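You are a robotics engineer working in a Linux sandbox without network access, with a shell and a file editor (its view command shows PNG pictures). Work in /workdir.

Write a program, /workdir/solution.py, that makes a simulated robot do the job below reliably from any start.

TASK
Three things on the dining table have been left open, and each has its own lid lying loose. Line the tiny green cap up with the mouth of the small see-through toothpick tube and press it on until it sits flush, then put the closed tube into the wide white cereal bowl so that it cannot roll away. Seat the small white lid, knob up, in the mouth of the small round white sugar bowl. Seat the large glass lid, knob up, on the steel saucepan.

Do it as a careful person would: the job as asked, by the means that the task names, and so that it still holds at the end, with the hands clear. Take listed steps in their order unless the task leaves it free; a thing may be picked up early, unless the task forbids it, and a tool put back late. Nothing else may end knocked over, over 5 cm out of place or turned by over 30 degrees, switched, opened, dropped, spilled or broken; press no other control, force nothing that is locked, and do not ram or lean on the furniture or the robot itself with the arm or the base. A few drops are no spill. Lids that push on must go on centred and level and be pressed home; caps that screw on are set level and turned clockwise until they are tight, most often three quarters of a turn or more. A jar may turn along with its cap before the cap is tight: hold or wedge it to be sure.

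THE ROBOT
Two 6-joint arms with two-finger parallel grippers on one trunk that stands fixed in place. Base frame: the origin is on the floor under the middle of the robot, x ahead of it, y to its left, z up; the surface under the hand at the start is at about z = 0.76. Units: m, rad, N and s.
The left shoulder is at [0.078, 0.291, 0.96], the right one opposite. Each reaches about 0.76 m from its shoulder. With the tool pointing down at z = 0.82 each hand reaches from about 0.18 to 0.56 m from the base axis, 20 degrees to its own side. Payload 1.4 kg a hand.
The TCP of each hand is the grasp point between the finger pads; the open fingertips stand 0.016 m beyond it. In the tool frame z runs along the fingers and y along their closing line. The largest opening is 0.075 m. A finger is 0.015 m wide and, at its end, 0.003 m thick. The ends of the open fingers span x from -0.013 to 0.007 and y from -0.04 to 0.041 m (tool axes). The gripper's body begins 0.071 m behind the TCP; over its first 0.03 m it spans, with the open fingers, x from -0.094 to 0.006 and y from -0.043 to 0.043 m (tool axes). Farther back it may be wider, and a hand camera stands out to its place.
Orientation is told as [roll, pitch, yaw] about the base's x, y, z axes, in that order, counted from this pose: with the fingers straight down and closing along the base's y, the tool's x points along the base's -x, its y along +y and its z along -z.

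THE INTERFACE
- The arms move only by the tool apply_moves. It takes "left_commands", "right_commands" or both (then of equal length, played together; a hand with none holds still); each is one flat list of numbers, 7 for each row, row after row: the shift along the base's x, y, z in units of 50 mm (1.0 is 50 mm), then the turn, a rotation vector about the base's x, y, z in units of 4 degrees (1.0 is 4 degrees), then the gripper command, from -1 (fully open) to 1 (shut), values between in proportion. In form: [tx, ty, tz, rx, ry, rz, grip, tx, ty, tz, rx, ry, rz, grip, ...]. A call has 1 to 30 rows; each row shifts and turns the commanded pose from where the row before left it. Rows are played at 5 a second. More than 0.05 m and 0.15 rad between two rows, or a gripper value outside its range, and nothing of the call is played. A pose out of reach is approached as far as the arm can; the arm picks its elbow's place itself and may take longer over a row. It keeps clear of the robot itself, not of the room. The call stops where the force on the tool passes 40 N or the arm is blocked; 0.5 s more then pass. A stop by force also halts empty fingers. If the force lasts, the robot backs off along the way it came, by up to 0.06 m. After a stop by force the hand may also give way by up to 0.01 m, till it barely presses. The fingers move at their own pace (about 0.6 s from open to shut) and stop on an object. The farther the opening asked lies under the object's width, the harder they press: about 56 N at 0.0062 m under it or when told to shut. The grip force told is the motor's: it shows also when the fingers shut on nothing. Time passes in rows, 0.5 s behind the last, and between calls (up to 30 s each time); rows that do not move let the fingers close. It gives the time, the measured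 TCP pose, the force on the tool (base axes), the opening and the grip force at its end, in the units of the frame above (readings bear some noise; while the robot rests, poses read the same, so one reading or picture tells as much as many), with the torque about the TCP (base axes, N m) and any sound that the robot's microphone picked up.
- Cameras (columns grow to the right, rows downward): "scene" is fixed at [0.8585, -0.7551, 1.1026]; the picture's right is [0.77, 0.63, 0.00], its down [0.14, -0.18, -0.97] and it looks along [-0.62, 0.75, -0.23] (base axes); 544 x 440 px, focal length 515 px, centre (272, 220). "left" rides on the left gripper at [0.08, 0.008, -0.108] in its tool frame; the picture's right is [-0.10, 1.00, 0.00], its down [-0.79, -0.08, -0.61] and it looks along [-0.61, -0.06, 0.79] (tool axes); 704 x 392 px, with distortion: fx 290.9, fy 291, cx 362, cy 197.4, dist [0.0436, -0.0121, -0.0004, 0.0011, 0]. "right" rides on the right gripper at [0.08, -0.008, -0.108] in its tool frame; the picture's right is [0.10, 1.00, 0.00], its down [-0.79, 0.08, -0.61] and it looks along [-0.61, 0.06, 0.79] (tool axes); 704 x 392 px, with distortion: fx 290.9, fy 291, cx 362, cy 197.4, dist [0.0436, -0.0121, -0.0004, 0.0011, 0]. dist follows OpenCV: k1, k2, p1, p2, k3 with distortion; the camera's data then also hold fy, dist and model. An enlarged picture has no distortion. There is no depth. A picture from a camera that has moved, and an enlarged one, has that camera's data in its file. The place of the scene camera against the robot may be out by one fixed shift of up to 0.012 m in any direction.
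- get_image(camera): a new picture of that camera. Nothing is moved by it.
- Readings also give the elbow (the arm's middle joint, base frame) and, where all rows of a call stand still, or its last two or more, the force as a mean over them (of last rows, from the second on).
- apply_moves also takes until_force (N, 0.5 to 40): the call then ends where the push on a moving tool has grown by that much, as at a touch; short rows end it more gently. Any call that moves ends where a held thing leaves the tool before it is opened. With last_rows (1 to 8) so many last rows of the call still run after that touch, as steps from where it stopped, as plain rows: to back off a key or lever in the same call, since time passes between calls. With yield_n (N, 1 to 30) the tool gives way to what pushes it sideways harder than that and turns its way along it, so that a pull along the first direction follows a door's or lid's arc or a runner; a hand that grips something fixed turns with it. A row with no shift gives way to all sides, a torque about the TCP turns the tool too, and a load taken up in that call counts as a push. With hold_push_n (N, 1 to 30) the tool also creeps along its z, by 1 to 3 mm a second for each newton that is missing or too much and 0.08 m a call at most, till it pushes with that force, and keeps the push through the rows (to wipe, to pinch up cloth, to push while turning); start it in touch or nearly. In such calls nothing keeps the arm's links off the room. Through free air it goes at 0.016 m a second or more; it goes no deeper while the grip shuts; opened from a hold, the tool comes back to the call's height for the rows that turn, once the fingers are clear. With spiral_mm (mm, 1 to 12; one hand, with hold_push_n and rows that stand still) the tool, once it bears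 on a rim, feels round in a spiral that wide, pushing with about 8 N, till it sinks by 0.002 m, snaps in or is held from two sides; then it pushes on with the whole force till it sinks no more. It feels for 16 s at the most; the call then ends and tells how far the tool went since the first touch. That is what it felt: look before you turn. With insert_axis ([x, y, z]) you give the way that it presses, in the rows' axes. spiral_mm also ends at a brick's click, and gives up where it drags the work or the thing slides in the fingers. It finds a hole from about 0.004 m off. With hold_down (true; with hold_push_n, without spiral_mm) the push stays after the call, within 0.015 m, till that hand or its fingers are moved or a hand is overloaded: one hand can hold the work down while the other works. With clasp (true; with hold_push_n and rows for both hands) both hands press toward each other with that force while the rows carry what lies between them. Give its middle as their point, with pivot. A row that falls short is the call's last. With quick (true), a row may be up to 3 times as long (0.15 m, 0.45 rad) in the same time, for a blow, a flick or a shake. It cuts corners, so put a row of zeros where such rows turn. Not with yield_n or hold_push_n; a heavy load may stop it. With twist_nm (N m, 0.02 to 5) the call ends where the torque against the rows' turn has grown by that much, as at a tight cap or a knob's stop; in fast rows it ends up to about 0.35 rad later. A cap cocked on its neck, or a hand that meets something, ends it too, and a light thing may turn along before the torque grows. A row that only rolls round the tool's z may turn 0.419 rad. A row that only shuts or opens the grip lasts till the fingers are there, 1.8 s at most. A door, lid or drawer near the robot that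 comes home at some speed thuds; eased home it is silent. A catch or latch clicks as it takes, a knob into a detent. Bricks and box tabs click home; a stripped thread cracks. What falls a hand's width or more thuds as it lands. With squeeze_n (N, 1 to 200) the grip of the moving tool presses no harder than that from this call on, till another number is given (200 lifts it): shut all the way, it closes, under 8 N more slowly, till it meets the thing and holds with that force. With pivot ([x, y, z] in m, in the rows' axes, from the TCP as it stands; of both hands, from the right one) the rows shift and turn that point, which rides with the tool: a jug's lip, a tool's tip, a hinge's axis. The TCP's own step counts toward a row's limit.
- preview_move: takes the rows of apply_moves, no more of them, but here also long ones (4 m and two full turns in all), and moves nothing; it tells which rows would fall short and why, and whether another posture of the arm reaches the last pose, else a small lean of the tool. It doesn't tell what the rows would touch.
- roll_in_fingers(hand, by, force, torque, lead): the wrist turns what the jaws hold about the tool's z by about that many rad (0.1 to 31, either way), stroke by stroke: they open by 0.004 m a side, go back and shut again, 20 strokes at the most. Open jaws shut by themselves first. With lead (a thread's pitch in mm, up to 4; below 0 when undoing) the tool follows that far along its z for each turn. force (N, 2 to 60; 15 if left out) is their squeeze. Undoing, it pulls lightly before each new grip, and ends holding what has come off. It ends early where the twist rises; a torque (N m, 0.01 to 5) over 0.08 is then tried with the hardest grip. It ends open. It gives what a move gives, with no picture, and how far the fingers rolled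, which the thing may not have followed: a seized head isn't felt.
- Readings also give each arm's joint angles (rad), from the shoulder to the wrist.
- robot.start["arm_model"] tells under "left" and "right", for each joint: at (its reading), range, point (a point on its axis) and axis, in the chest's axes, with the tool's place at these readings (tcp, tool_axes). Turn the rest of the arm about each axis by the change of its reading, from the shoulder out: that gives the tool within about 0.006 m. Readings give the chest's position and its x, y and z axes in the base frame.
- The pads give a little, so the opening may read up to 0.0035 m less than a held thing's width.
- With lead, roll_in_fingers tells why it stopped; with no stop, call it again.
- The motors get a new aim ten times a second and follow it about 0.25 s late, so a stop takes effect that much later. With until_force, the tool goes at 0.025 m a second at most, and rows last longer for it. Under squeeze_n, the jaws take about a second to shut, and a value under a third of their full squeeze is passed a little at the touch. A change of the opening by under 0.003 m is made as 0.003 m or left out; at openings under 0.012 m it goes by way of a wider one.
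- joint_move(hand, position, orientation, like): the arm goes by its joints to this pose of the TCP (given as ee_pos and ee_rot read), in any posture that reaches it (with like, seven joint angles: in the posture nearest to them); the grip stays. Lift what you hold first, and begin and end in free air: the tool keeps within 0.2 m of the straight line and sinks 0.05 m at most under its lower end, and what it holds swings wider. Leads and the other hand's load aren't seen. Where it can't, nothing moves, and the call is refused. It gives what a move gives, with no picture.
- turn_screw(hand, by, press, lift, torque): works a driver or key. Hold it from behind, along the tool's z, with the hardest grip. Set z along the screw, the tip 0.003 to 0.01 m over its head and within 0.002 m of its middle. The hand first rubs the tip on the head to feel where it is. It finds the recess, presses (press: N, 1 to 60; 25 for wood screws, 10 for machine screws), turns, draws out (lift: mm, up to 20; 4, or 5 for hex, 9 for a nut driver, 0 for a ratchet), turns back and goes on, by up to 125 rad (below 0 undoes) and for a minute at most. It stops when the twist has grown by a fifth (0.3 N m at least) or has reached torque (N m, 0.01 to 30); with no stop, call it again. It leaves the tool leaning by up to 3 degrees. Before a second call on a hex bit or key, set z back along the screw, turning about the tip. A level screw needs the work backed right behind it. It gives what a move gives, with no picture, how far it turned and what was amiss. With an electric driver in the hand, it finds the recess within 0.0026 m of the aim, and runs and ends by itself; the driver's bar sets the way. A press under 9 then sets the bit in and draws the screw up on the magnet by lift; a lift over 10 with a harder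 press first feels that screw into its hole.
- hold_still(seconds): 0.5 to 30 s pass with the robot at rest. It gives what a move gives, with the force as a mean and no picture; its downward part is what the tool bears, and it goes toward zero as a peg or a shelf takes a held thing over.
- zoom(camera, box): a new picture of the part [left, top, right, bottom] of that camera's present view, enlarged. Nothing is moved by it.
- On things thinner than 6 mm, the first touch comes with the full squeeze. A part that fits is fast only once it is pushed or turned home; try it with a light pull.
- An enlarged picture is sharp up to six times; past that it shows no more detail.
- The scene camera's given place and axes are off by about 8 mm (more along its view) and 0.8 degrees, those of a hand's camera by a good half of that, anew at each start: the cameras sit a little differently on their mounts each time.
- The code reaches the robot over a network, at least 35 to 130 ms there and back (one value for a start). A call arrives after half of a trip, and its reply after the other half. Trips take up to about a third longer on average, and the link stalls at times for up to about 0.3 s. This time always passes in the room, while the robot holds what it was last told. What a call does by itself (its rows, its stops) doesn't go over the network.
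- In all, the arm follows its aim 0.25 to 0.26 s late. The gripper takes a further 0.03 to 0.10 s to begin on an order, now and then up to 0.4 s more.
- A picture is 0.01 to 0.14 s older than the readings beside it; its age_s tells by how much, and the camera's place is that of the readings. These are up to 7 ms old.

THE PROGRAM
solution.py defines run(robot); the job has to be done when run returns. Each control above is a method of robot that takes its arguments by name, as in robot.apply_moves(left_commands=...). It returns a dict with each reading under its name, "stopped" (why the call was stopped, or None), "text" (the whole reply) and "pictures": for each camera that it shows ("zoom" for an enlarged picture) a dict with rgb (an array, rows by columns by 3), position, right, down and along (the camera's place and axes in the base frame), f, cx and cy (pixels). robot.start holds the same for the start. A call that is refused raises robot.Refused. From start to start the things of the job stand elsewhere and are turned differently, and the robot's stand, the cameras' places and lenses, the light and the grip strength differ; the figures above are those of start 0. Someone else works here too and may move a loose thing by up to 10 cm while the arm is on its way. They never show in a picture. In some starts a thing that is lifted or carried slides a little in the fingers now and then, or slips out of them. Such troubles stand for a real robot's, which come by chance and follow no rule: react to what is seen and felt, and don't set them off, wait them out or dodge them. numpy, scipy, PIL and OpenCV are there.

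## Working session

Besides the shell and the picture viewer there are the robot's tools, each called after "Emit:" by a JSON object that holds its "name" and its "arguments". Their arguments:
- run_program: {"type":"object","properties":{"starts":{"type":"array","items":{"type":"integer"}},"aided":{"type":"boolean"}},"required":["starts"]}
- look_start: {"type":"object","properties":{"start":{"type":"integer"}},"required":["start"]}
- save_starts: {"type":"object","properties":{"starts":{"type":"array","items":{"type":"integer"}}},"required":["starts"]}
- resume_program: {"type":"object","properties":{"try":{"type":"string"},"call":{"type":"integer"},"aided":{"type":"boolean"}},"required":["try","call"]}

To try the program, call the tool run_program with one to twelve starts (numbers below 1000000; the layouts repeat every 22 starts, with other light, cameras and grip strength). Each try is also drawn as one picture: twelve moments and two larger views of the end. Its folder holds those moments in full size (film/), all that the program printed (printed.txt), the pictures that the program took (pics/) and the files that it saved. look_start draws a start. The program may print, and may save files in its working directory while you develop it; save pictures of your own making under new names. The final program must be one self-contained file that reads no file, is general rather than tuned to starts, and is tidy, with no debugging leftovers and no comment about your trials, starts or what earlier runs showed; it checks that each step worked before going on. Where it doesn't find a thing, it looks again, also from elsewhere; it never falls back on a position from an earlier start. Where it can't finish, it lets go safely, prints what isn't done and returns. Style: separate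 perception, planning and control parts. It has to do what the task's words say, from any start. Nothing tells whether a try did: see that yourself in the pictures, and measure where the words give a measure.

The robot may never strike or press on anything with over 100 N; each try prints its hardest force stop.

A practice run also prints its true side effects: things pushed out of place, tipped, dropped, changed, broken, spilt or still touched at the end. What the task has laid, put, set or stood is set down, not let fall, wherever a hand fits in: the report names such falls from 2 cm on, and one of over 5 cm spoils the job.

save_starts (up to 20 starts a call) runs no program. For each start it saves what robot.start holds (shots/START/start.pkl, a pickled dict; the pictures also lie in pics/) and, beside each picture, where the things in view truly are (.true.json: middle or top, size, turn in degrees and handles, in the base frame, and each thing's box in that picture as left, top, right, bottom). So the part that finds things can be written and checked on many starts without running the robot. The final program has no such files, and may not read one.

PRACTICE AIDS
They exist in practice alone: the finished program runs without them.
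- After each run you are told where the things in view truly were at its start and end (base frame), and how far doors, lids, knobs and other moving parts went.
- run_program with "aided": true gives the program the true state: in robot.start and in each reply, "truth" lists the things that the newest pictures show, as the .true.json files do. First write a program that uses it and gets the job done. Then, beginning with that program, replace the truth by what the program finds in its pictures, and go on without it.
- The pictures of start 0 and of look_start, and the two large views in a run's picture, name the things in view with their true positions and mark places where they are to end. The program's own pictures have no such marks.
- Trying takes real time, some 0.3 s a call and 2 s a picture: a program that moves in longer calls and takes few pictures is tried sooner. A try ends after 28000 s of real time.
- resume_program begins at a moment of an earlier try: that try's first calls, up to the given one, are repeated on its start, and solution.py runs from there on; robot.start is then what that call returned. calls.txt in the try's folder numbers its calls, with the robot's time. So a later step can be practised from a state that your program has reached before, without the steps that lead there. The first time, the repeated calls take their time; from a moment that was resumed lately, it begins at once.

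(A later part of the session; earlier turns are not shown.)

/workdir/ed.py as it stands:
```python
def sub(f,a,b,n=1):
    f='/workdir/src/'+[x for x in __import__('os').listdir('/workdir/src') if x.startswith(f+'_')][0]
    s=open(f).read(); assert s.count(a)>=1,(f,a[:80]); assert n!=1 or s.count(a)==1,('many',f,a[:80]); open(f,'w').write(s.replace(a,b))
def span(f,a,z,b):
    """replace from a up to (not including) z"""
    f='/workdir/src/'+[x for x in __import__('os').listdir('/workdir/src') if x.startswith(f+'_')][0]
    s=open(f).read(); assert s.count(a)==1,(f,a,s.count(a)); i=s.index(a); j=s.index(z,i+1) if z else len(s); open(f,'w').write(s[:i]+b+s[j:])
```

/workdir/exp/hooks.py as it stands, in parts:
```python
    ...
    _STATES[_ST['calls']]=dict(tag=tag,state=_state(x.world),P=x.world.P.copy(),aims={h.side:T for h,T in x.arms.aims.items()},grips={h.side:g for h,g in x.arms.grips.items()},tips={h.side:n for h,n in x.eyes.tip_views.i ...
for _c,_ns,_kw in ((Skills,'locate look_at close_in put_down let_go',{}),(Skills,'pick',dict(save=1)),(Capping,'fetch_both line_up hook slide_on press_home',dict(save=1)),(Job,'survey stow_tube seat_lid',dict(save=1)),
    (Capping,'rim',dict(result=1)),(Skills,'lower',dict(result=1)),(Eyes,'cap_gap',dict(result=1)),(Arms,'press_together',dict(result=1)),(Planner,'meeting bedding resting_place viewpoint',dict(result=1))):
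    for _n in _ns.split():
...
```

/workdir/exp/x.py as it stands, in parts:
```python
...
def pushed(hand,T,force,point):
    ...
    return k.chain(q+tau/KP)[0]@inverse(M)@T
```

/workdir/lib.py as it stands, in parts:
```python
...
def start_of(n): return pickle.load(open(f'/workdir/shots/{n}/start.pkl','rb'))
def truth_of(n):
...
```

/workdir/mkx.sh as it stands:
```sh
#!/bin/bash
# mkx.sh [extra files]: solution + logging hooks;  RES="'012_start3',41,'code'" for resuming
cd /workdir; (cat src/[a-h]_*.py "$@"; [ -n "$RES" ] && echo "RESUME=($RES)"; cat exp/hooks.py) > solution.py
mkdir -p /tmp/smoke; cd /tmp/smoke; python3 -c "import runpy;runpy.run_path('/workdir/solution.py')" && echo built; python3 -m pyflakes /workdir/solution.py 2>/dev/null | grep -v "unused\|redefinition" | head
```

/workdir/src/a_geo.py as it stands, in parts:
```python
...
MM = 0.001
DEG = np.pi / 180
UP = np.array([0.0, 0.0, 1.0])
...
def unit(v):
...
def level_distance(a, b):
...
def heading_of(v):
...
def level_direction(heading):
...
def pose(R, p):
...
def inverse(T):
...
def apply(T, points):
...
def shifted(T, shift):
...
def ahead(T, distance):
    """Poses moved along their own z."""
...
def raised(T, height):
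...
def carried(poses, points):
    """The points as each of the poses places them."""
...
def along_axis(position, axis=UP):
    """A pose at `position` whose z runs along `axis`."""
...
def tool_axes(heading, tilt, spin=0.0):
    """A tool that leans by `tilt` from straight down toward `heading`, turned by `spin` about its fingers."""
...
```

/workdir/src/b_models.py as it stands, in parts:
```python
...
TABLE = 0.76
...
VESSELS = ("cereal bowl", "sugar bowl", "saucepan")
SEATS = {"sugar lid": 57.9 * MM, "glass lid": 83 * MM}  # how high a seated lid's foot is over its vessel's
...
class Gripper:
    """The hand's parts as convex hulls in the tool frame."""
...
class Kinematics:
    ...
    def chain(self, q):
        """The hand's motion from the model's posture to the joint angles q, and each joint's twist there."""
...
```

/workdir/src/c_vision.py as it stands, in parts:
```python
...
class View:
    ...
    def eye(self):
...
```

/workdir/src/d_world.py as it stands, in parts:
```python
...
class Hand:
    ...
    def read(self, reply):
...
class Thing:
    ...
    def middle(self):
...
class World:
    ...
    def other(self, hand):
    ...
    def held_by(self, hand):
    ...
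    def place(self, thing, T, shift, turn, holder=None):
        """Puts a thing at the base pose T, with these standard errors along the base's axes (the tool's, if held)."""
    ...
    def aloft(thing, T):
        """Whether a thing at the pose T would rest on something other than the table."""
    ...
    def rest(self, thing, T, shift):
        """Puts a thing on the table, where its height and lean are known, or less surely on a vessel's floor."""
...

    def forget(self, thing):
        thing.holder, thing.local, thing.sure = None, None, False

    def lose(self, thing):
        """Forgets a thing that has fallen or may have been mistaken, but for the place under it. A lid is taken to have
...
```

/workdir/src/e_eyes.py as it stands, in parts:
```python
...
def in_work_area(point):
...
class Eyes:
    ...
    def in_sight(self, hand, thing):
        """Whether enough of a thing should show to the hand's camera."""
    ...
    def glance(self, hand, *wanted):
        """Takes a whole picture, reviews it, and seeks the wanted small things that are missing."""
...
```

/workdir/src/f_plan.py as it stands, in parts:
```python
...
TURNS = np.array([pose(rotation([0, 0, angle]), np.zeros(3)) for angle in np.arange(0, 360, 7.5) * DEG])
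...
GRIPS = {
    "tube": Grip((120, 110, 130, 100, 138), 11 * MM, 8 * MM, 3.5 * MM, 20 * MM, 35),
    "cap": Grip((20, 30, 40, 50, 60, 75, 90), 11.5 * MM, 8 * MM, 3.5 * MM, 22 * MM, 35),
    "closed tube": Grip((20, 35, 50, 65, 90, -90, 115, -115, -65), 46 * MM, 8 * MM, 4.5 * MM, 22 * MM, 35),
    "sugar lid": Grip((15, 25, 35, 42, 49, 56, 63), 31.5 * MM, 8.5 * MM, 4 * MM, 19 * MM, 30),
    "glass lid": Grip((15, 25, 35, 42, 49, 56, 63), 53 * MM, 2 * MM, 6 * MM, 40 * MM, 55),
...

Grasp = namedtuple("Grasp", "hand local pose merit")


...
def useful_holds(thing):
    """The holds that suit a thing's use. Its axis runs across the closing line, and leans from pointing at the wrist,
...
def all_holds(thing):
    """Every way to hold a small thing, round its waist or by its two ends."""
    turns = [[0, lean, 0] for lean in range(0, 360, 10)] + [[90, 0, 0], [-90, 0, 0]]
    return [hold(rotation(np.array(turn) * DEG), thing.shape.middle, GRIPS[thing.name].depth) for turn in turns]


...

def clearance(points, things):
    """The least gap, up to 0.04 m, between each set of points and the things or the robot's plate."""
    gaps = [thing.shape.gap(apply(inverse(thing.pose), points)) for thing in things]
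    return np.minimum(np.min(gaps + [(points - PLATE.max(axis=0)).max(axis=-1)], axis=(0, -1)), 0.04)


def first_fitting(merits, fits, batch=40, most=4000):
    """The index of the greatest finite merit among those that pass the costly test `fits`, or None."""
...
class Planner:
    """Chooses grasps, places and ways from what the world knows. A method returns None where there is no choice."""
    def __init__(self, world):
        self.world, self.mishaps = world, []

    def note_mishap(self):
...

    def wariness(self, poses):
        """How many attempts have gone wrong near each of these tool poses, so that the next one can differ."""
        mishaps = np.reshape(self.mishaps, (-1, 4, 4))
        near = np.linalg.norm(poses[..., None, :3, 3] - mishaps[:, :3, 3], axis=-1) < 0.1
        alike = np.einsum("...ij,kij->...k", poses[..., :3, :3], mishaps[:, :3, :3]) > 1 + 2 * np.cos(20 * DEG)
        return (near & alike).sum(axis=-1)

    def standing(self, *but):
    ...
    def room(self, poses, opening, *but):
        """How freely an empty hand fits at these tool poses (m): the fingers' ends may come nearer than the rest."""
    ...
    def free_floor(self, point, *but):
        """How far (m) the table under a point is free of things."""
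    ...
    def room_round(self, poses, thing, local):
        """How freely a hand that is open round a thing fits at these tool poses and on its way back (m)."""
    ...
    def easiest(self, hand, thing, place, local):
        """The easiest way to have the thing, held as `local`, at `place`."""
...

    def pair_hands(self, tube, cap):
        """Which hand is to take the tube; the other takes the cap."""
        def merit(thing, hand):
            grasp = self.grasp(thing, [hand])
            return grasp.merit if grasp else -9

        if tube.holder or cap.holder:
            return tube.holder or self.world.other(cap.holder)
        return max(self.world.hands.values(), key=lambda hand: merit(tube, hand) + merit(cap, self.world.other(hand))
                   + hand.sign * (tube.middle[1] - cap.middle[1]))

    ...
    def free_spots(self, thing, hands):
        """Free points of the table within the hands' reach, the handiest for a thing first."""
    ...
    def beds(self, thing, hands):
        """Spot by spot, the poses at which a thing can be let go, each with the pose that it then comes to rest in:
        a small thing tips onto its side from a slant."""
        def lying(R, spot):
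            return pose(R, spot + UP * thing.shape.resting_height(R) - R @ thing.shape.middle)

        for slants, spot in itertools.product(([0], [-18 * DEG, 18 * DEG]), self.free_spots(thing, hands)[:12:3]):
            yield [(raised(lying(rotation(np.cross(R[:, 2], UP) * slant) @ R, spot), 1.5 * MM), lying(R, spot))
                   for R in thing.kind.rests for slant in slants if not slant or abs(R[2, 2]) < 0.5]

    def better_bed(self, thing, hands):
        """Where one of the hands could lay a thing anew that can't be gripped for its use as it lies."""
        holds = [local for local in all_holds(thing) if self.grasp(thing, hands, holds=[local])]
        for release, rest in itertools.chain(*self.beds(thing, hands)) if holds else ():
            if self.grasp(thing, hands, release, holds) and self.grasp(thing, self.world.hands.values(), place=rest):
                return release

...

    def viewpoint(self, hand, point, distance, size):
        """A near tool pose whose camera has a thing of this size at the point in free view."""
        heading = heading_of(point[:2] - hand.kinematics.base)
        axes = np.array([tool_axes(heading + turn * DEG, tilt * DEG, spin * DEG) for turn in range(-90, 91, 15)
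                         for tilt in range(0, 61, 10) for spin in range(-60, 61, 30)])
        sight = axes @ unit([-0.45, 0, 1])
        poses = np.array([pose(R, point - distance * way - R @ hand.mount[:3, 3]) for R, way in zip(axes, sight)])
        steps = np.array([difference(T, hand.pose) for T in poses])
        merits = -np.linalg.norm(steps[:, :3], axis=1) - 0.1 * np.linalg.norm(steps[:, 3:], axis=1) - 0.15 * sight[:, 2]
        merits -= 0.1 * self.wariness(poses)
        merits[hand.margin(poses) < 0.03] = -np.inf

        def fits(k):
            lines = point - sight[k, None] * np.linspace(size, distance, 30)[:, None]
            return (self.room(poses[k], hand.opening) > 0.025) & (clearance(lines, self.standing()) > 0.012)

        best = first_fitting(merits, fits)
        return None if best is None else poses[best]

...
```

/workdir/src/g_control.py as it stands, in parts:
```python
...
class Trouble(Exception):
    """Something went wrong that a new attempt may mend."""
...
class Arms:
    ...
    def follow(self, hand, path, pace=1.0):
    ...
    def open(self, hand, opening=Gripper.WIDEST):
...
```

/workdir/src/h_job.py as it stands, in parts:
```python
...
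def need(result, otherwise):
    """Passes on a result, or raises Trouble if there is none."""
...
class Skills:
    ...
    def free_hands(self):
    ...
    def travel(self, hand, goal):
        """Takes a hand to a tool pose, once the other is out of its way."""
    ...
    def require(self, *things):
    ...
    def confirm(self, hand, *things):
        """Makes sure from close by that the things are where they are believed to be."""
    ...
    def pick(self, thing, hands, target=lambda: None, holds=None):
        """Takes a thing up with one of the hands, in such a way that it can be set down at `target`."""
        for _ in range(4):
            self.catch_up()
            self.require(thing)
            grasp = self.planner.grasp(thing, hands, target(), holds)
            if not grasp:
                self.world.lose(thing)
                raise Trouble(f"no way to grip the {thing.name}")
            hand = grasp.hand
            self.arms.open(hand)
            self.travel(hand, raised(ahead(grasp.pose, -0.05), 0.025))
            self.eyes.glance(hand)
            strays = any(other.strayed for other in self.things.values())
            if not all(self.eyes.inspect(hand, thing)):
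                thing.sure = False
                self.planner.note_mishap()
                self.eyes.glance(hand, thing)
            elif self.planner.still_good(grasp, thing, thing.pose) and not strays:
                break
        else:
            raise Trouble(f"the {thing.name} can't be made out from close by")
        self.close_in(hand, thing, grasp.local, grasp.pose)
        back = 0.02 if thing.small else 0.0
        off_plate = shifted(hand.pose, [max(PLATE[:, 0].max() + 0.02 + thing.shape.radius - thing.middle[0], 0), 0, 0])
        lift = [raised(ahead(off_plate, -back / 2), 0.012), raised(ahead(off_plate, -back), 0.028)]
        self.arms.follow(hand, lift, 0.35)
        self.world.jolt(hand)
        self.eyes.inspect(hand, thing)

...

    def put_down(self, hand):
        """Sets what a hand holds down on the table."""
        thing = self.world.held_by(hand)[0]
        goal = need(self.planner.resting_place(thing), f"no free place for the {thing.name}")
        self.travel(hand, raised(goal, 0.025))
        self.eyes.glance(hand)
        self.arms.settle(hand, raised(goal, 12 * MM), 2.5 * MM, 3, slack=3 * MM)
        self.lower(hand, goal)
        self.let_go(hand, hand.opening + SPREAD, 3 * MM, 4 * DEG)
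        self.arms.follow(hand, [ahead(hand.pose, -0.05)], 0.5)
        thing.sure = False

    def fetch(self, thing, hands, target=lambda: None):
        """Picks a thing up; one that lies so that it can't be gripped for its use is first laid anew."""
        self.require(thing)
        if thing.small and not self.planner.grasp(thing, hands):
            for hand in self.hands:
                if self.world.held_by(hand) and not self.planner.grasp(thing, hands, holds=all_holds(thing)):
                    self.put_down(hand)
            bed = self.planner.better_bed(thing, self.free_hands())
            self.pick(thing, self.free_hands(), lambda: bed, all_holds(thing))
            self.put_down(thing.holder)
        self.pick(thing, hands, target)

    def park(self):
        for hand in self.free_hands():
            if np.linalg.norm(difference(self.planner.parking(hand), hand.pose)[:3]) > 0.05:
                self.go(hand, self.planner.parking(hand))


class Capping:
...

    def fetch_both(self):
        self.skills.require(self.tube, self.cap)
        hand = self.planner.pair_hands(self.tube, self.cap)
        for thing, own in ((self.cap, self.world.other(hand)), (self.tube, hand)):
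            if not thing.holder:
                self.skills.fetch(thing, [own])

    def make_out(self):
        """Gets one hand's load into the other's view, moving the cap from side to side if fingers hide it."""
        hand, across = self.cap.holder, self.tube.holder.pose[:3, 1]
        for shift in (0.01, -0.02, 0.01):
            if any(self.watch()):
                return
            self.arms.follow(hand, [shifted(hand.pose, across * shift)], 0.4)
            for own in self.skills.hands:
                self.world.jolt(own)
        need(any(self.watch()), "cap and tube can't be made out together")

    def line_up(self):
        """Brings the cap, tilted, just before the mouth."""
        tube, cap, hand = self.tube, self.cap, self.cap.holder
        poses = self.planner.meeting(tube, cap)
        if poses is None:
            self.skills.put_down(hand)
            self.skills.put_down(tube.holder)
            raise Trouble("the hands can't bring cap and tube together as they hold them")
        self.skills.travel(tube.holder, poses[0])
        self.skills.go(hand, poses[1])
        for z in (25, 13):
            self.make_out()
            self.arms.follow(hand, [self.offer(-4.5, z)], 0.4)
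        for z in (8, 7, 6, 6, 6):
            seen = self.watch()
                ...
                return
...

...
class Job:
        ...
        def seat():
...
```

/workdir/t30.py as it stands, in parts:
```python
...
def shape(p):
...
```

View /workdir/runs/024_start129/film.png

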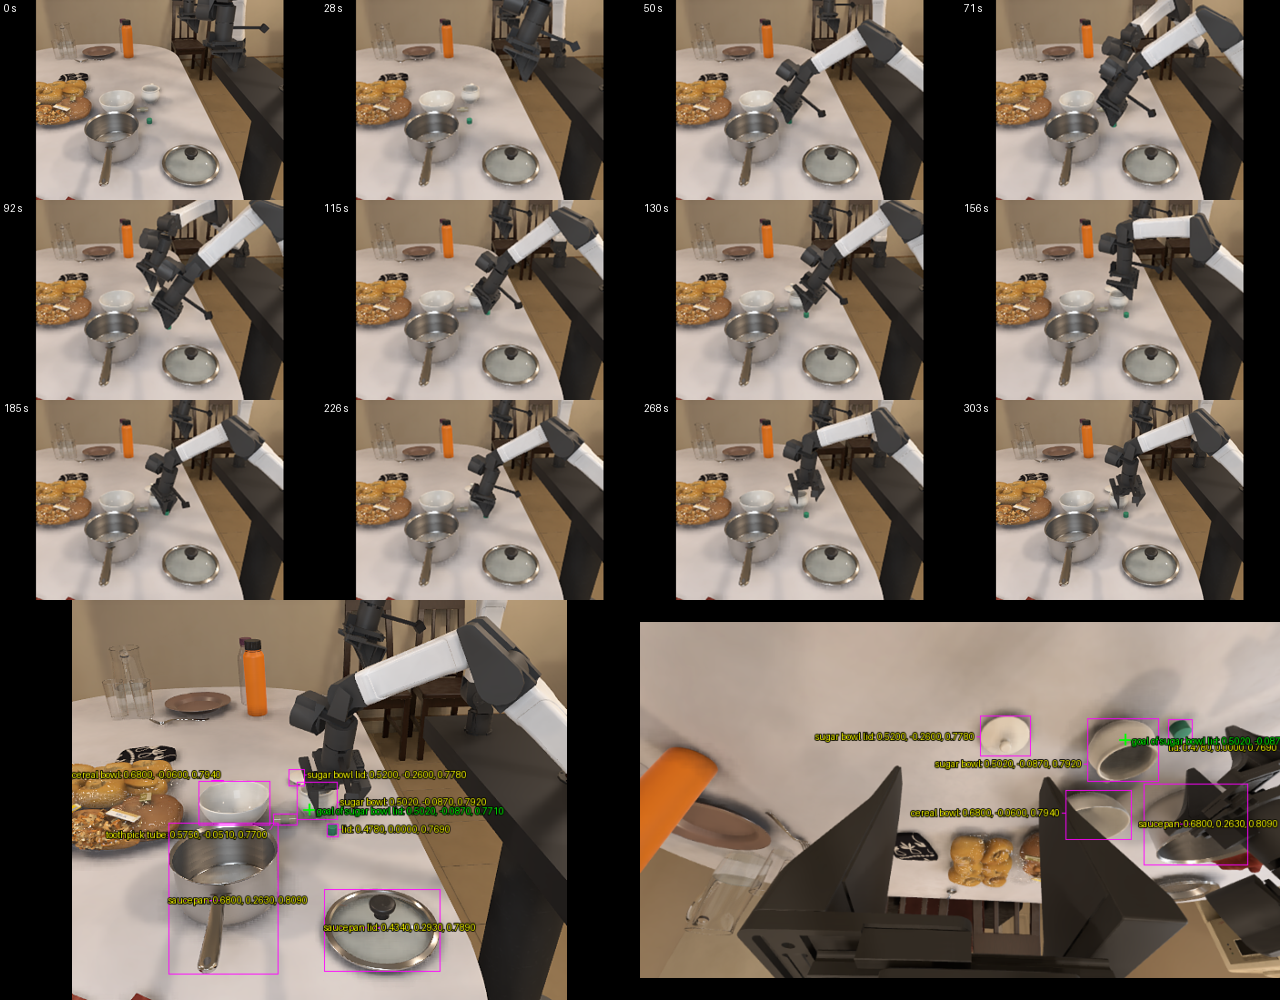

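```bash
cd /workdir && cat > /tmp/e3.py <<'EOF'
exec(open('/workdir/ed.py').read())
sub('d','''    def forget(self, thing):
''','''    @contextlib.contextmanager
    def supposing(self, thing, shift):
        """Has a standing thing shifted for the time being."""
        before, thing.local = thing.local, shifted(thing.local, shift)
        yield
        thing.local = before

    def forget(self, thing):
''')
sub('f','''Grasp = namedtuple("Grasp", "hand local pose merit")
''','''# The things that may be pushed aside: at what height over the table, and how far.
PUSHES = {"sugar bowl": (20 * MM, 0.038), **dict.fromkeys(GRIPS, (4 * MM, 0.05))}
RUN_UP = 8 * MM

Grasp = namedtuple("Grasp", "hand local pose merit")
Push = namedtuple("Push", "hand thing start shift")
''')
sub('f','''def clearance(points, things):''','''def approach(poses):
    """The tool poses from which a hand closes in on these."""
    return raised(ahead(poses, -0.05), 0.025)


def clearance(points, things):''')
sub('f','''        self.world, self.mishaps = world, []
''','''        self.world, self.mishaps, self.pushed = world, [], set()
''')
sub('f','''    def pair_hands(self, tube, cap):''','''    def stroke(self, hand, thing, shift):
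        """How the ends of the shut fingers can push a thing along by `shift`."""
        way, heading = unit(shift), heading_of(thing.middle[:2] - hand.kinematics.base)
        axes = np.array([tool_axes(heading + turn * DEG, tilt * DEG, spin * DEG) for turn in range(-90, 91, 15)
                         for tilt in range(0, 71, 10) for spin in range(-120, 121, 30)])
        points = Gripper.surface(0)
        ends, upper = points[points[:, 2] > 0.005] @ np.swapaxes(axes, 1, 2), points[points[:, 2] < -0.012]
        behind = np.max((thing.middle - apply(thing.pose, thing.shape.surface())) @ way) + RUN_UP
        places = thing.middle - ends.mean(axis=1)
        places -= np.outer(np.max((places[:, None] + ends - thing.middle) @ way, axis=1) + behind, way)
        places[:, 2] = TABLE + PUSHES[thing.name][0] - ends[..., 2].min(axis=1)
        starts = np.array(list(map(pose, axes, places)))
        stages = np.array([pose(np.eye(3), (shift + way * RUN_UP) * share) @ starts for share in (0, 0.5, 1)])
        stages = np.concatenate([stages, ahead(stages, -0.025), approach(stages)])
        margin = hand.margin(stages).min(axis=0)

        def fits(k):
            passed = clearance(carried(starts[k], upper) + way * RUN_UP, [thing]) > 5 * MM
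            for poses in stages[:, k]:
                if passed.any():
                    passed[passed] = self.room(poses[passed], 0, thing) > 7.5 * MM
            return passed & (self.room(ahead(starts[k], -0.025), 0) > 7.5 * MM)

        best = first_fitting(np.where(margin > 0, margin - 0.15 * self.wariness(starts), -np.inf), fits)
        return None if best is None else Push(hand, thing, starts[best], shift)

    def way_out(self, hemmed, hands):
        """A push on a thing that is hemmed in, or on a neighbour, after which the thing can be gripped for its use.
        A vessel is pushed only once, so that it stays near its place."""
        near = [thing for thing in self.standing(*self.pushed.intersection(map(self.world.things.get, VESSELS)))
                if thing.name in PUSHES and not self.world.aloft(thing, thing.pose)
                and level_distance(thing.middle, hemmed.middle) < thing.shape.radius + 0.09]
        choices = []
        for thing, heading in itertools.product(near, range(0, 360, 15)):
            shift = level_direction(heading * DEG) * PUSHES[thing.name][1]
            surface = apply(thing.pose, thing.shape.surface())
            gaps = clearance(surface + np.linspace(0, 1, 5)[:, None, None] * shift, self.standing(thing))
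            if gaps[1:].min() >= min(gaps[0], 8 * MM) and in_work_area(thing.middle + shift):
                with self.world.supposing(thing, shift):
                    grasp = self.grasp(hemmed, self.world.hands.values())
                choices += [(grasp.merit, hand, thing, shift) for hand in hands if grasp]
        choices.sort(key=lambda choice: -choice[0])
        return next(filter(None, (self.stroke(*choice[1:]) for choice in choices)), None)

    def pair_hands(self, tube, cap):''')
sub('h','raised(ahead(grasp.pose, -0.05), 0.025)','approach(grasp.pose)')
EOF
python3 /tmp/e3.py; cat lib.py; sed -n 1,40p t36.py
```

```text
import pickle,sys,glob,os,time,json
for _f in sorted(glob.glob('/workdir/src/[a-z]_*.py')): exec(compile(open(_f).read(),_f,'exec'))
np.set_printoptions(precision=4,suppress=True,linewidth=200)
TN={'sugar bowl lid':'sugar lid','sugar bowl':'sugar bowl','toothpick tube':'tube','cereal bowl':'cereal bowl','saucepan lid':'glass lid','saucepan':'saucepan'}
def truthd(tr):
    out={}
    for t in tr:
        n='cap' if t['name']=='lid' and t['size'][0]<0.03 else TN.get(t['name'])
        if n: out[n]=t
    return out
def true_pose(n,t):
    c=np.array(t['centre'],float)
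    if n=='saucepan': c[1]-=0.083
    if n=='tube': return along_axis(c*[1,1,0]+[-0.025,0,0.7705],[1,0,0])
    return along_axis([c[0],c[1],0.76])
def start_of(n): return pickle.load(open(f'/workdir/shots/{n}/start.pkl','rb'))
def truth_of(n):
    f=glob.glob(f'/workdir/shots/{n}/pics/*scene.true.json')[0]
    return {k:true_pose(k,t) for k,t in truthd(json.load(open(f))['things']).items()}
def bgr(view): return (cv2.cvtColor(view.lab,cv2.COLOR_Lab2BGR)*255).clip(0,255).astype(np.uint8)
def dots(im,px,sc,col):
    for u in px:
        if abs(u).max()<3000: cv2.circle(im,tuple(np.round(((u+0.5)*sc-0.5)*16).astype(int)),12,col,-1,cv2.LINE_AA,4)
def draw(view,items,sc=1,text=''):
    im=bgr(view); im[view.free==0]=im[view.free==0]*[1,0.6,0.6]+[40,0,0] if 0 else (im[view.free==0]*0.7+[60,0,0]).clip(0,255)
    im=cv2.resize(im,None,fx=sc,fy=sc,interpolation=cv2.INTER_CUBIC)
    for it in items:
        if view.depth(apply(it[1],it[0].middle))<0.02: continue
        P,_=view.contour(it[0],it[1])
        if len(P): dots(im,view.project(P),sc,it[2] if len(it)>2 else (0,0,255))
    cv2.putText(im,text,(3,14),0,0.45,(0,255,255),1)
    return im
def mont(ims,cols,out='/workdir/v/a.png',sc=1):
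    H=max(i.shape[0] for i in ims);W=max(i.shape[1] for i in ims)
    res=[cv2.copyMakeBorder(i,0,H-i.shape[0],0,W-i.shape[1],0) for i in ims]
    while len(res)%cols: res.append(np.zeros_like(res[0]))
    im=np.vstack([np.hstack(res[k:k+cols]) for k in range(0,len(res),cols)])
    cv2.imwrite(out,cv2.resize(im,None,fx=sc,fy=sc,interpolation=cv2.INTER_AREA) if sc!=1 else im)
# planner on badly lying small things
exec(open('/workdir/lib.py').read())
from multiprocessing import Pool
def one(i):
    rng=np.random.default_rng(i); n=i%22; st=start_of(n); W=World(st); P=Planner(W); tr=truth_of(n); hs=list(W.hands.values())
    for k,T in tr.items(): W.rest(W.things[k],T,0.002)
    name=['cap','cap','cap','tube','closed tube'][i%5]; th=W.things[name]
    if name=='closed tube': W.forget(W.things['cap']); W.forget(W.things['tube'])
    R=[TOOL_DOWN,TOOL_DOWN,LYING[rng.integers(24)],LYING[rng.integers(24)] if i%2 else np.eye(3),LYING[rng.integers(24)]][i%5]
    while True:
        c=tr['cap' if name=='cap' else 'tube'][:3,3]*[1,1,0]+np.r_[rng.uniform(-.08,.08,2),TABLE+th.shape.resting_height(R)]
        W.rest(th,pose(R,c-R@th.shape.middle),0.002)
        if clearance(apply(th.pose,th.shape.surface()),P.standing(th))>0.003: break
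    if len(sys.argv)>2:
        o=W.things[['saucepan','cereal bowl','glass lid','sugar lid'][rng.integers(4)]]; u=unit((tr['cap'][:3,3]-o.pose[:3,3])*[1,1,0]); u=rotation([0,0,rng.uniform(-.5,.5)])@u
        R=along_axis(np.zeros(3),rotation([0,0,rng.uniform(-.25,.25)+np.pi*rng.integers(2)])@np.cross(UP,u))[:3,:3]
        for dist in np.arange(0.03,0.15,0.001):
            c=o.pose[:3,3]*[1,1,0]+u*dist+UP*(TABLE+th.shape.resting_height(R)); W.rest(th,pose(R,c-R@th.shape.middle),0.002)
            if clearance(apply(th.pose,th.shape.surface(0.004)),[o])>0.0005 and dist>o.shape.radius*0.5: break
        name+='@'+o.name
    t=time.process_time(); out=f'{n} {name} ax{R[:,2].round(1)} at{(c[:2]*1000).round()} free{P.free_floor(c,th)*1000:.0f}'
    for k in range(3):
        g=P.grasp(th,hs)
        if g: out+=' OK'; break
        bed=P.better_bed(th,hs); g=P.grasp(th,hs,bed,all_holds(th))
        if not g: out+=' NOGRASP'; break
        out+=f" relay({bed is not None},{'ends' if abs(g.local[1,2])>0.7 else round(np.degrees(np.arctan2(-g.local[0,2],-g.local[2,2])))})"
        g.hand.reading=g.pose; W.place(th,th.pose,MM,DEG,g.hand); T=P.resting_place(th)
        if T is None: out+=' NOBED'; break
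        Q=T@th.local; z=Q[:3,2]; Rn=Q[:3,:3] if abs(z[2])>0.9 else along_axis(np.zeros(3),z*[1,1,0])[:3,:3]
        c=apply(Q,th.shape.middle)*[1,1,0]+UP*(TABLE+th.shape.resting_height(Rn)); W.rest(th,pose(Rn,c-Rn@th.shape.middle),0.002); out+=f'z{z[2]:.1f}'
    return out+f' {time.process_time()-t:.0f}s'
with Pool(2) as Pl: R=Pl.map(one,range(int(sys.argv[1])))
print(len([r for r in R if 'relay' not in r and 'OK' in r]),'direct'); print('\n'.join(r for r in R if 'relay' in r or 'OK' not in r))
```

```bash
cd /workdir && cat > /tmp/e4.py <<'EOF'
exec(open('/workdir/ed.py').read())
sub('f','self.mishaps, self.pushed = world, [], set()','self.mishaps, self.pushed_vessels = world, [], []')
sub('f','''        near = [thing for thing in self.standing(*self.pushed.intersection(map(self.world.things.get, VESSELS)))
                if thing.name in PUSHES and not self.world.aloft(thing, thing.pose)
                and level_distance(thing.middle, hemmed.middle) < thing.shape.radius + 0.09]
''','''        near = [thing for thing in self.standing(*self.pushed_vessels)
                if thing.name in PUSHES and not self.world.aloft(thing, thing.pose)
                and level_distance(thing.middle, hemmed.middle) < thing.shape.radius + 0.09]
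''')
EOF
python3 /tmp/e4.py; cat > t43.py <<'EOF'
# plans after the other person has moved something
exec(open('/workdir/lib.py').read())
from multiprocessing import Pool
def one(i):
    rng=np.random.default_rng(i); n=i%22; st=start_of(n); W=World(st); P=Planner(W); tr=truth_of(n); hs=list(W.hands.values()); T=W.things
    for k,Q in tr.items(): W.rest(T[k],Q,0.002)
    name=sys.argv[2].split(',')[rng.integers(len(sys.argv[2].split(',')))]; th=T[name]
    for _ in range(200):
        Q=shifted(tr[name],level_direction(rng.uniform(0,7))*rng.uniform(.05,.1)); W.rest(th,Q,0.002)
        if P.free_floor(th.middle,th)-th.shape.radius>0.012 and th.middle[0]-th.shape.radius>0.15 and clearance(apply(Q,th.shape.surface()),P.standing(th))>0.008: break
    else: return ''
    t=time.process_time(); out=''
    for k in ('tube','cap','sugar lid','glass lid'):
        x=T[k]; v=T.get({'sugar lid':'sugar bowl','glass lid':'saucepan'}.get(k))
        if k=='sugar lid': W.forget(T['tube']); W.forget(T['cap'])
        if k=='glass lid': W.forget(T['sugar lid'])
        if k.endswith('lid') and name not in (k,v.name): continue
        g=P.grasp(x,hs,along_axis(v.pose[:3,3]+UP*SEATS[k]) if v else None)
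        if g: continue
        out+=f' {k}:NO'
        if v:
            out+=f"(pick {bool(P.grasp(x,hs))}, seat {bool(P.grasp(x,hs,place=along_axis(v.pose[:3,3]+UP*SEATS[k])))})"
        else: out+=f"(any {bool(P.grasp(x,hs,holds=all_holds(x)))})"
        p=P.way_out(x,hs); out+=f' push {p.thing.name} {p.hand.side} {np.round(p.shift[:2]*1000)} z{p.start[:3,2].round(1)}' if p else ' NOPUSH'
    return out and f'{i} L{n} {name} {(th.middle[:2]*1000).round()}'+out+f' {time.process_time()-t:.0f}s'
with Pool(2) as Pl: R=Pl.map(one,range(int(sys.argv[1])),1)
print('\n'.join(r for r in R if r))
EOF
export OMP_NUM_THREADS=1 OPENBLAS_NUM_THREADS=1; time python3 t43.py 660 "sugar bowl,sugar lid,glass lid" 2>&1 | cut -c1-170 | tail -60
```

```text
157 L3 sugar bowl [ 770. -211.] sugar lid:NO(pick True, seat True) push sugar lid left [-43. -25.] z[ 0.6 -0.5 -0.6] 4s
195 L19 sugar bowl [494. -77.] tube:NO(any False) push sugar bowl left [-19. -33.] z[ 0.4 -0.6 -0.6] 5s
283 L19 sugar bowl [490. -89.] tube:NO(any False) push sugar bowl left [-19. -33.] z[ 0.6 -0.5 -0.6] 5s
305 L19 sugar bowl [503. -91.] tube:NO(any False) push sugar bowl left [-27. -27.] z[ 0.4 -0.6 -0.6] 4s
333 L3 sugar bowl [ 772. -229.] sugar lid:NO(pick True, seat True) push sugar lid left [-43. -25.] z[ 0.6 -0.5 -0.6] 4s
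353 L1 sugar bowl [ 772. -169.] sugar lid:NO(pick True, seat True) push sugar lid left [-48. -13.] z[ 0.6 -0.5 -0.6] 4s
375 L1 sugar bowl [ 766. -191.] sugar lid:NO(pick True, seat True) push sugar lid left [-48. -13.] z[ 0.6 -0.5 -0.6] 4s
591 L19 sugar bowl [ 490. -108.] tube:NO(any False) push sugar bowl left [-33. -19.] z[ 0.3 -0.5 -0.8] 5s
real	3m24.634s
user	6m39.683s
sys	0m2.226s
```

```bash
cd /workdir && cat > /tmp/e5.py <<'EOF'
exec(open('/workdir/ed.py').read())
sub('f','''    """Every way to hold a small thing, round its waist or by its two ends."""
''','''    """Every way to hold a thing: a lid by its knob, a small thing round its waist or by its two ends."""
    if not thing.small:
        return useful_holds(thing)
''')
sub('f','''        for slants, spot in itertools.product(([0], [-18 * DEG, 18 * DEG]), self.free_spots(thing, hands)[:12:3]):
''','''        spots = self.free_spots(thing, hands)[:12 if thing.small else None:3]
        for slants, spot in itertools.product(([0], [-18 * DEG, 18 * DEG]), spots):
''')
span('f','    def better_bed(','    def viewpoint(','''    def better_bed(self, thing, hands, target):
        """Where one of the hands could lay a thing anew that, as it lies, can't be gripped for its use at `target`."""
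        holds = [local for local in all_holds(thing) if self.grasp(thing, hands, holds=[local])]
        either = self.world.hands.values()
        for release, rest in itertools.chain(*self.beds(thing, hands)) if holds else ():
            if self.grasp(thing, hands, release, holds) and self.grasp(thing, either, target, place=rest):
                return release

    def resting_place(self, thing, target):
        """A tool pose that has a held thing on a free part of the table, lying so that it is easy to take again for
        its use at `target`."""
        choices = []
        for beds in self.beds(thing, [thing.holder]):
            for release, rest in beds:
                way = self.easiest(thing.holder, thing, release, thing.local)
                if np.isfinite(way.merit):
                    again = self.grasp(thing, self.world.hands.values(), target, place=rest)
                    choices.append((way.merit + (again.merit if again else -9), way.pose))
            if choices and max(merit for merit, _ in choices) > 0:
                break
        return max(choices, key=lambda choice: choice[0])[1] if choices else None

''')
sub('h','''    def put_down(self, hand):
        """Sets what a hand holds down on the table."""
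        thing = self.world.held_by(hand)[0]
        goal = need(self.planner.resting_place(thing), f"no free place for the {thing.name}")
''','''    def put_down(self, hand, target=None):
        """Sets what a hand holds down on the table, where it can be taken again for `target`."""
        thing = self.world.held_by(hand)[0]
        goal = need(self.planner.resting_place(thing, target), f"no free place for the {thing.name}")
''')
span('h','    def fetch(self','    def park(','''    def make_room(self, hemmed):
        """Pushes a thing that is hemmed in, or a neighbour of it, a little way aside with the shut fingers."""
        push = self.planner.way_out(hemmed, self.free_hands())
        if not push:
            self.world.lose(hemmed)
            raise Trouble(f"there is no getting at the {hemmed.name}")
        hand, thing, planned, run_up = push.hand, push.thing, push.thing.middle, unit(push.shift) * RUN_UP
        self.arms.open(hand, 0)
        self.travel(hand, approach(push.start))
        self.eyes.glance(hand)
        if self.eyes.in_sight(hand, thing):
            self.confirm(hand, thing)
        need(thing.sure and bool(level_distance(thing.middle, planned) < 0.015), f"the {thing.name} has moved")
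        start = shifted(push.start, thing.middle - planned)
        end = shifted(start, push.shift)
        self.arms.follow(hand, [ahead(start, -0.025), start], 0.4)
        self.planner.note_push(thing)
        self.world.rest(thing, shifted(thing.pose, push.shift), 10 * MM)
        thing.sure, thing.last_seen = False, thing.middle
        self.arms.follow(hand, [shifted(end, run_up)], 0.12)
        self.arms.follow(hand, [end, ahead(end, -0.025), approach(end)], 0.4)
        self.require(thing, hemmed)

    def fetch(self, thing, hands, target=lambda: None):
        """Picks a thing up for its use. One that is hemmed in is first freed, and one that lies wrong is laid anew."""
        def can_grip(hands, holds=None):
            return self.planner.grasp(thing, hands, None if holds else target(), holds)

        self.require(thing)
        if not can_grip(hands):
            for hand in self.hands:
                if self.world.held_by(hand) and not can_grip(hands, all_holds(thing)):
                    self.put_down(hand)
            if not can_grip(self.free_hands(), all_holds(thing)):
                self.make_room(thing)
            if not can_grip(hands):
                bed = self.planner.better_bed(thing, self.free_hands(), target())
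                self.pick(thing, self.free_hands(), lambda: bed, all_holds(thing))
                self.put_down(thing.holder, target())
        self.pick(thing, hands, target)

''')
sub('f','''    def wariness(self, poses):''','''    def note_push(self, thing):
        self.pushed_vessels += [thing] * (thing.name in VESSELS)

    def wariness(self, poses):''')
span('h','    def fetch_both(self):','    def make_out(','''    def fetch_both(self):
        """Takes cap and tube, one in each hand. Freeing the one may mean putting the other down again."""
        for _ in range(4):
            self.skills.require(self.tube, self.cap)
            hand = self.planner.pair_hands(self.tube, self.cap)
            if not self.cap.holder:
                self.skills.fetch(self.cap, [self.world.other(hand)])
            elif not self.tube.holder:
                self.skills.fetch(self.tube, [hand])
        need(bool(self.tube.holder and self.cap.holder), "cap and tube can't both be taken")

''')
sub('h','''            skills.put_down(hand)
            raise Trouble(f"the {vessel.name} is out''','''            skills.put_down(hand, seat())
            raise Trouble(f"the {vessel.name} is out''')
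EOF
python3 /tmp/e5.py; grep -n '.\{121,\}' src/[a-h]_*.py
sed -i 's/P.better_bed(th,hs)/P.better_bed(th,hs,None)/; s/P.resting_place(th)/P.resting_place(th,None)/' t36.py
sed -i "s/if not g: out+=' NOGRASP'; break/if not g:\n            p=P.way_out(th,hs); out+=f' NOGRASP push {p.thing.name} {np.round(p.shift[:2]*1000)} z{p.start[:3,2].round(1)}' if p else ' NOGRASP NOPUSH'; break/" t36.py
python3 - <<'EOF'
s=open('/workdir/t43.py').read()
s=s.replace('''            out+=f"(pick''','''            tg=along_axis(v.pose[:3,3]+UP*SEATS[k]); bed=P.better_bed(x,hs,tg); out+=f' bed {None if bed is None else bed[:2,3].round(2)}'; g=P.grasp(x,hs,bed,all_holds(x))
            if g:
                g.hand.reading=g.pose; W.place(x,x.pose,MM,DEG,g.hand); R=P.resting_place(x,tg); Q=R@x.local; W.rest(x,along_axis(Q[:3,3]*[1,1,0]+UP*TABLE),.002); out+=f' rest {Q[:2,3].round(2)} {bool(P.grasp(x,hs,tg))}'; continue
            out+=f"(pick''').replace("range(int(sys.argv[1]))","eval(sys.argv[1])")
open('/workdir/t43.py','w').write(s)
EOF
export OMP_NUM_THREADS=1 OPENBLAS_NUM_THREADS=1; python3 t43.py "[157,333,353,375]" "sugar bowl,sugar lid,glass lid" 2>&1 | cut -c1-170 | tail; time python3 t36.py 40 1 | grep -E "NOGRASP|NOBED|direct" | cut -c1-170
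```

```text
157 L3 sugar bowl [ 770. -211.] sugar lid:NO bed None rest [ 0.47 -0.  ] False 24s
333 L3 sugar bowl [ 772. -229.] sugar lid:NO bed None rest [ 0.47 -0.  ] False 23s
353 L1 sugar bowl [ 772. -169.] sugar lid:NO bed None rest [ 0.47 -0.  ] False 22s
375 L1 sugar bowl [ 766. -191.] sugar lid:NO bed None rest [ 0.47 -0.  ] False 23s
0 direct
0 cap@saucepan ax[ 1.  -0.2  0. ] at[489. 141.] free9 NOGRASP NOPUSH 1s
2 cap@cereal bowl ax[-0.4 -0.9  0. ] at[529.  72.] free-14 NOGRASP NOPUSH 2s
3 tube@saucepan ax[-0.4  0.9  0. ] at[592. 191.] free7 NOGRASP NOPUSH 1s
6 cap@glass lid ax[0.3 1.  0. ] at[428. 232.] free12 NOGRASP push glass lid [-13.  48.] z[ 0.1 -0.1 -1. ] 3s
9 closed tube@cereal bowl ax[0.2 1.  0. ] at[600. -56.] free-13 NOGRASP NOPUSH 1s
10 cap@glass lid ax[1.  0.3 0. ] at[395. 306.] free11 NOGRASP NOPUSH 3s
11 cap@cereal bowl ax[0.9 0.3 0. ] at[668.  39.] free-13 NOGRASP NOPUSH 1s
12 cap@saucepan ax[ 0.5 -0.9  0. ] at[504.  70.] free8 NOGRASP NOPUSH 3s
14 closed tube@cereal bowl ax[0.2 1.  0. ] at[547.  89.] free-15 NOGRASP NOPUSH 1s
16 cap@glass lid ax[0.6 0.8 0. ] at[464. 223.] free12 NOGRASP push glass lid [ 0. 50.] z[ 0.1 -0.3 -0.9] 3s
17 cap@saucepan ax[-0.5  0.9  0. ] at[498. 181.] free7 NOGRASP NOPUSH 1s
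18 tube@cereal bowl ax[-0.2 -1.   0. ] at[623.   1.] free-16 NOGRASP NOPUSH 1s
20 cap@saucepan ax[-0.5  0.9  0. ] at[557. 215.] free9 NOGRASP NOPUSH 1s
21 cap@glass lid ax[0.6 0.8 0. ] at[455. 234.] free13 NOGRASP NOPUSH 3s
0 cap@cereal bowl ax[0.4 0.9 0. ] at[483.  29.] free-13 NOGRASP NOPUSH 2s
3 cap@saucepan ax[ 0.2 -1.   0. ] at[588. 199.] free8 NOGRASP NOPUSH 3s
4 cap@cereal bowl ax[0.3 0.9 0. ] at[574.  10.] free-15 NOGRASP NOPUSH 1s
5 cap@cereal bowl ax[-0.  1.  0.] at[587. -92.] free-13 NOGRASP NOPUSH 1s
8 cap@glass lid ax[-0.5 -0.9  0. ] at[456. 113.] free11 NOGRASP push cap [-25. -43.] z[ 0.  0. -1.] 3s
9 cap@saucepan ax[ 0.7 -0.7  0. ] at[577.  98.] free9 NOGRASP NOPUSH 1s
10 cap@cereal bowl ax[-0.1 -1.   0. ] at[553. 120.] free-13 NOGRASP NOPUSH 2s
13 cap@cereal bowl ax[-0.5 -0.9  0. ] at[483. -71.] free-13 NOGRASP NOPUSH 1s
16 tube@cereal bowl ax[0.4 0.9 0. ] at[571. 103.] free-14 NOGRASP NOPUSH 1s
real	0m37.138s
user	1m11.352s
sys	0m0.292s
```

```bash
cd /workdir && cat > /tmp/e6.py <<'EOF'
exec(open('/workdir/ed.py').read())
span('f','    def way_out(','    def pair_hands(','''    def way_out(self, hemmed, hands):
        """A push that takes a thing that is hemmed in into the open, or a neighbour out of the way of its grasp.
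        A vessel is pushed only once, so that it stays near its place."""
        near = [thing for thing in self.standing(*self.pushed_vessels)
                if thing.name in PUSHES and not self.world.aloft(thing, thing.pose)
                and level_distance(thing.middle, hemmed.middle) < thing.shape.radius + 0.09]
        choices, cramped = [], self.free_floor(hemmed.middle, hemmed)
        for thing, heading in itertools.product(near, range(0, 360, 15)):
            shift = level_direction(heading * DEG) * PUSHES[thing.name][1]
            surface = apply(thing.pose, thing.shape.surface())
            gaps = clearance(surface + np.linspace(0, 1, 5)[:, None, None] * shift, self.standing(thing))
            if gaps[1:].min() >= min(gaps[0], 8 * MM) and in_work_area(thing.middle + shift):
                with self.world.supposing(thing, shift):
                    grasp, free = self.grasp(hemmed, self.world.hands.values()), self.free_floor(hemmed.middle, hemmed)
                if grasp or thing is hemmed and free > cramped + 0.01:
                    choices += [(grasp.merit if grasp else 10 * free - 9, hand, thing, shift) for hand in hands]
        choices.sort(key=lambda choice: -choice[0])
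        return next(filter(None, (self.stroke(*choice[1:]) for choice in choices)), None)

''')
sub('f','(4 * MM, 0.05))}','(4 * MM, 0.06))}')
EOF
python3 /tmp/e6.py; grep -n '.\{121,\}' src/[a-h]_*.py; export OMP_NUM_THREADS=1 OPENBLAS_NUM_THREADS=1;  python3 t36.py 40 1 | grep -E "NOGRASP|NOBED|direct" | cut -c1-170
cat > /tmp/t.py <<'EOF'
exec(open('/workdir/lib.py').read())
W=World(start_of(3)); P=Planner(W); T=W.things; h=W.hands['right']; x=T['sugar lid']
for lean,local in zip(GRIPS['sugar lid'].leans,useful_holds(x)):
    out=f'{lean}'
    for X in (.72,.74,.76,.78,.8):
        Q=along_axis([X,-.2,TABLE+.058])@TURNS@inverse(local); out+=f' {h.margin(Q).max():.2f}/{h.margin(raised(Q,.04)).max():.2f}'
    Q=along_axis([.55,-.2,TABLE])@TURNS@inverse(local)
    print(out,'room',P.room_round(Q[:1],x,local).round(4))
EOF
python3 /tmp/t.py
```

```text
0 direct
0 cap@saucepan ax[ 1.  -0.2  0. ] at[489. 141.] free9 NOGRASP push cap [ 52. -30.] z[ 0.4  0.5 -0.8] 5s
2 cap@cereal bowl ax[-0.4 -0.9  0. ] at[529.  72.] free-14 NOGRASP NOPUSH 5s
3 tube@saucepan ax[-0.4  0.9  0. ] at[592. 191.] free7 NOGRASP push tube [ 16. -58.] z[ 0.6  0.  -0.8] 3s
6 cap@glass lid ax[0.3 1.  0. ] at[428. 232.] free12 NOGRASP push glass lid [ 0. 60.] z[ 0.1 -0.2 -1. ] 3s
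9 closed tube@cereal bowl ax[0.2 1.  0. ] at[600. -56.] free-13 NOGRASP push closed tube [ 0. 60.] z[ 0.9 -0.1 -0.5] 2s
10 cap@glass lid ax[1.  0.3 0. ] at[395. 306.] free11 NOGRASP push cap [58. 16.] z[ 0.2  0.4 -0.9] 5s
11 cap@cereal bowl ax[0.9 0.3 0. ] at[668.  39.] free-13 NOGRASP NOPUSH 3s
12 cap@saucepan ax[ 0.5 -0.9  0. ] at[504.  70.] free8 NOGRASP push cap [ 30. -52.] z[ 0.6  0.  -0.8] 5s
14 closed tube@cereal bowl ax[0.2 1.  0. ] at[547.  89.] free-15 NOGRASP push closed tube [ 0. 60.] z[ 0.9 -0.1 -0.5] 4s
16 cap@glass lid ax[0.6 0.8 0. ] at[464. 223.] free12 NOGRASP push cap [-16. -58.] z[ 0.3 -0.4 -0.9] 3s
17 cap@saucepan ax[-0.5  0.9  0. ] at[498. 181.] free7 NOGRASP push cap [-42.  42.] z[ 0.7  0.4 -0.6] 4s
18 tube@cereal bowl ax[-0.2 -1.   0. ] at[623.   1.] free-16 NOGRASP push tube [ 0. 60.] z[ 0.8 -0.2 -0.5] 2s
20 cap@saucepan ax[-0.5  0.9  0. ] at[557. 215.] free9 NOGRASP push cap [ 30. -52.] z[ 0.6  0.1 -0.8] 4s
21 cap@glass lid ax[0.6 0.8 0. ] at[455. 234.] free13 NOGRASP push cap [-42. -42.] z[ 0.3  0.1 -0.9] 3s
0 cap@cereal bowl ax[0.4 0.9 0. ] at[483.  29.] free-13 NOGRASP NOPUSH 6s
3 cap@saucepan ax[ 0.2 -1.   0. ] at[588. 199.] free8 NOGRASP push cap [-30.  52.] z[ 0.6  0.  -0.8] 4s
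4 cap@cereal bowl ax[0.3 0.9 0. ] at[574.  10.] free-15 NOGRASP NOPUSH 3s
5 cap@cereal bowl ax[-0.  1.  0.] at[587. -92.] free-13 NOGRASP NOPUSH 3s
8 cap@glass lid ax[-0.5 -0.9  0. ] at[456. 113.] free11 NOGRASP push cap [-30. -52.] z[ 0.2  0.  -1. ] 3s
9 cap@saucepan ax[ 0.7 -0.7  0. ] at[577.  98.] free9 NOGRASP push cap [ 42. -42.] z[ 0.6  0.1 -0.8] 3s
10 cap@cereal bowl ax[-0.1 -1.   0. ] at[553. 120.] free-13 NOGRASP NOPUSH 5s
13 cap@cereal bowl ax[-0.5 -0.9  0. ] at[483. -71.] free-13 NOGRASP NOPUSH 5s
16 tube@cereal bowl ax[0.4 0.9 0. ] at[571. 103.] free-14 NOGRASP push tube [ 0. 60.] z[ 0.9 -0.1 -0.5] 4s
15 -1.44/-1.54 -1.63/-1.73 -1.82/-1.92 -2.02/-2.11 -2.21/-2.30 room [0.0284]
25 -1.00/-1.10 -1.19/-1.29 -1.38/-1.48 -1.58/-1.67 -1.77/-1.86 room [0.0277]
35 -0.56/-0.66 -0.75/-0.85 -0.95/-1.04 -1.14/-1.23 -1.34/-1.42 room [0.0273]
42 -0.27/-0.36 -0.46/-0.55 -0.65/-0.74 -0.85/-0.93 -1.04/-1.13 room [0.0272]
49 0.38/0.25 -0.03/-0.26 -0.38/-0.46 -0.57/-0.65 -0.77/-0.84 room [0.0237]
56 0.66/0.59 0.45/0.37 0.15/-0.07 -0.32/-0.38 -0.52/-0.58 room [0.0063]
63 0.85/0.81 0.68/0.64 0.48/0.42 0.20/0.09 -0.30/-0.34 room [-0.0106]
```

```bash
cd /workdir && sed -i "s/'locate look_at close_in put_down let_go'/'locate look_at close_in put_down let_go make_room'/; s/'meeting bedding resting_place viewpoint'/'meeting bedding resting_place viewpoint way_out'/" exp/hooks.py && python3 unused.py; RES="'024_start129',34,'pass'" ./mkx.sh; sed -n 33,36p runs/024_start129/calls.txt | cut -c1-150
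```

```text
built
33 82.2 s get_image
34 85.0 s zoom
35 91.5 s apply_moves
36 95.3 s apply_moves
```

Emit:
{"name": "resume_program", "arguments": {"try": "024_start129", "call": 34}}

```text
start 129: the program ran to its end; ended at 554 s after 239 calls; force stops 0; side effects: sugar bowl was pushed out of place; picture: runs/025_start129/film.png
truly, at the start (base frame, m): sugar bowl lid middle [0.52, -0.26, 0.778], turned 90.0 degrees; sugar bowl middle [0.535, -0.146, 0.792], turned 12.0 degrees; toothpick tube middle [0.575, -0.051, 0.77], turned 90.0 degrees; cereal bowl middle [0.68, -0.06, 0.794], turned 90.0 degrees; saucepan lid middle [0.434, 0.293, 0.789], turned -79.0 degrees; saucepan middle [0.68, 0.263, 0.809], turned 90.0 degrees; lid middle [0.55, 0.04, 0.769], turned 90.0 degrees
truly, at the end (base frame, m): sugar bowl lid middle [0.49, -0.109, 0.836], turned 105.0 degrees; sugar bowl middle [0.489, -0.109, 0.792], turned 18.0 degrees; toothpick tube middle [0.678, -0.06, 0.779], turned -122.0 degrees; cereal bowl middle [0.68, -0.06, 0.794], turned 90.0 degrees; saucepan lid middle [0.68, 0.179, 0.876], turned -131.0 degrees; saucepan middle [0.68, 0.263, 0.809], turned 90.0 degrees
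Trouble: no way to grip the tube
All done.
```

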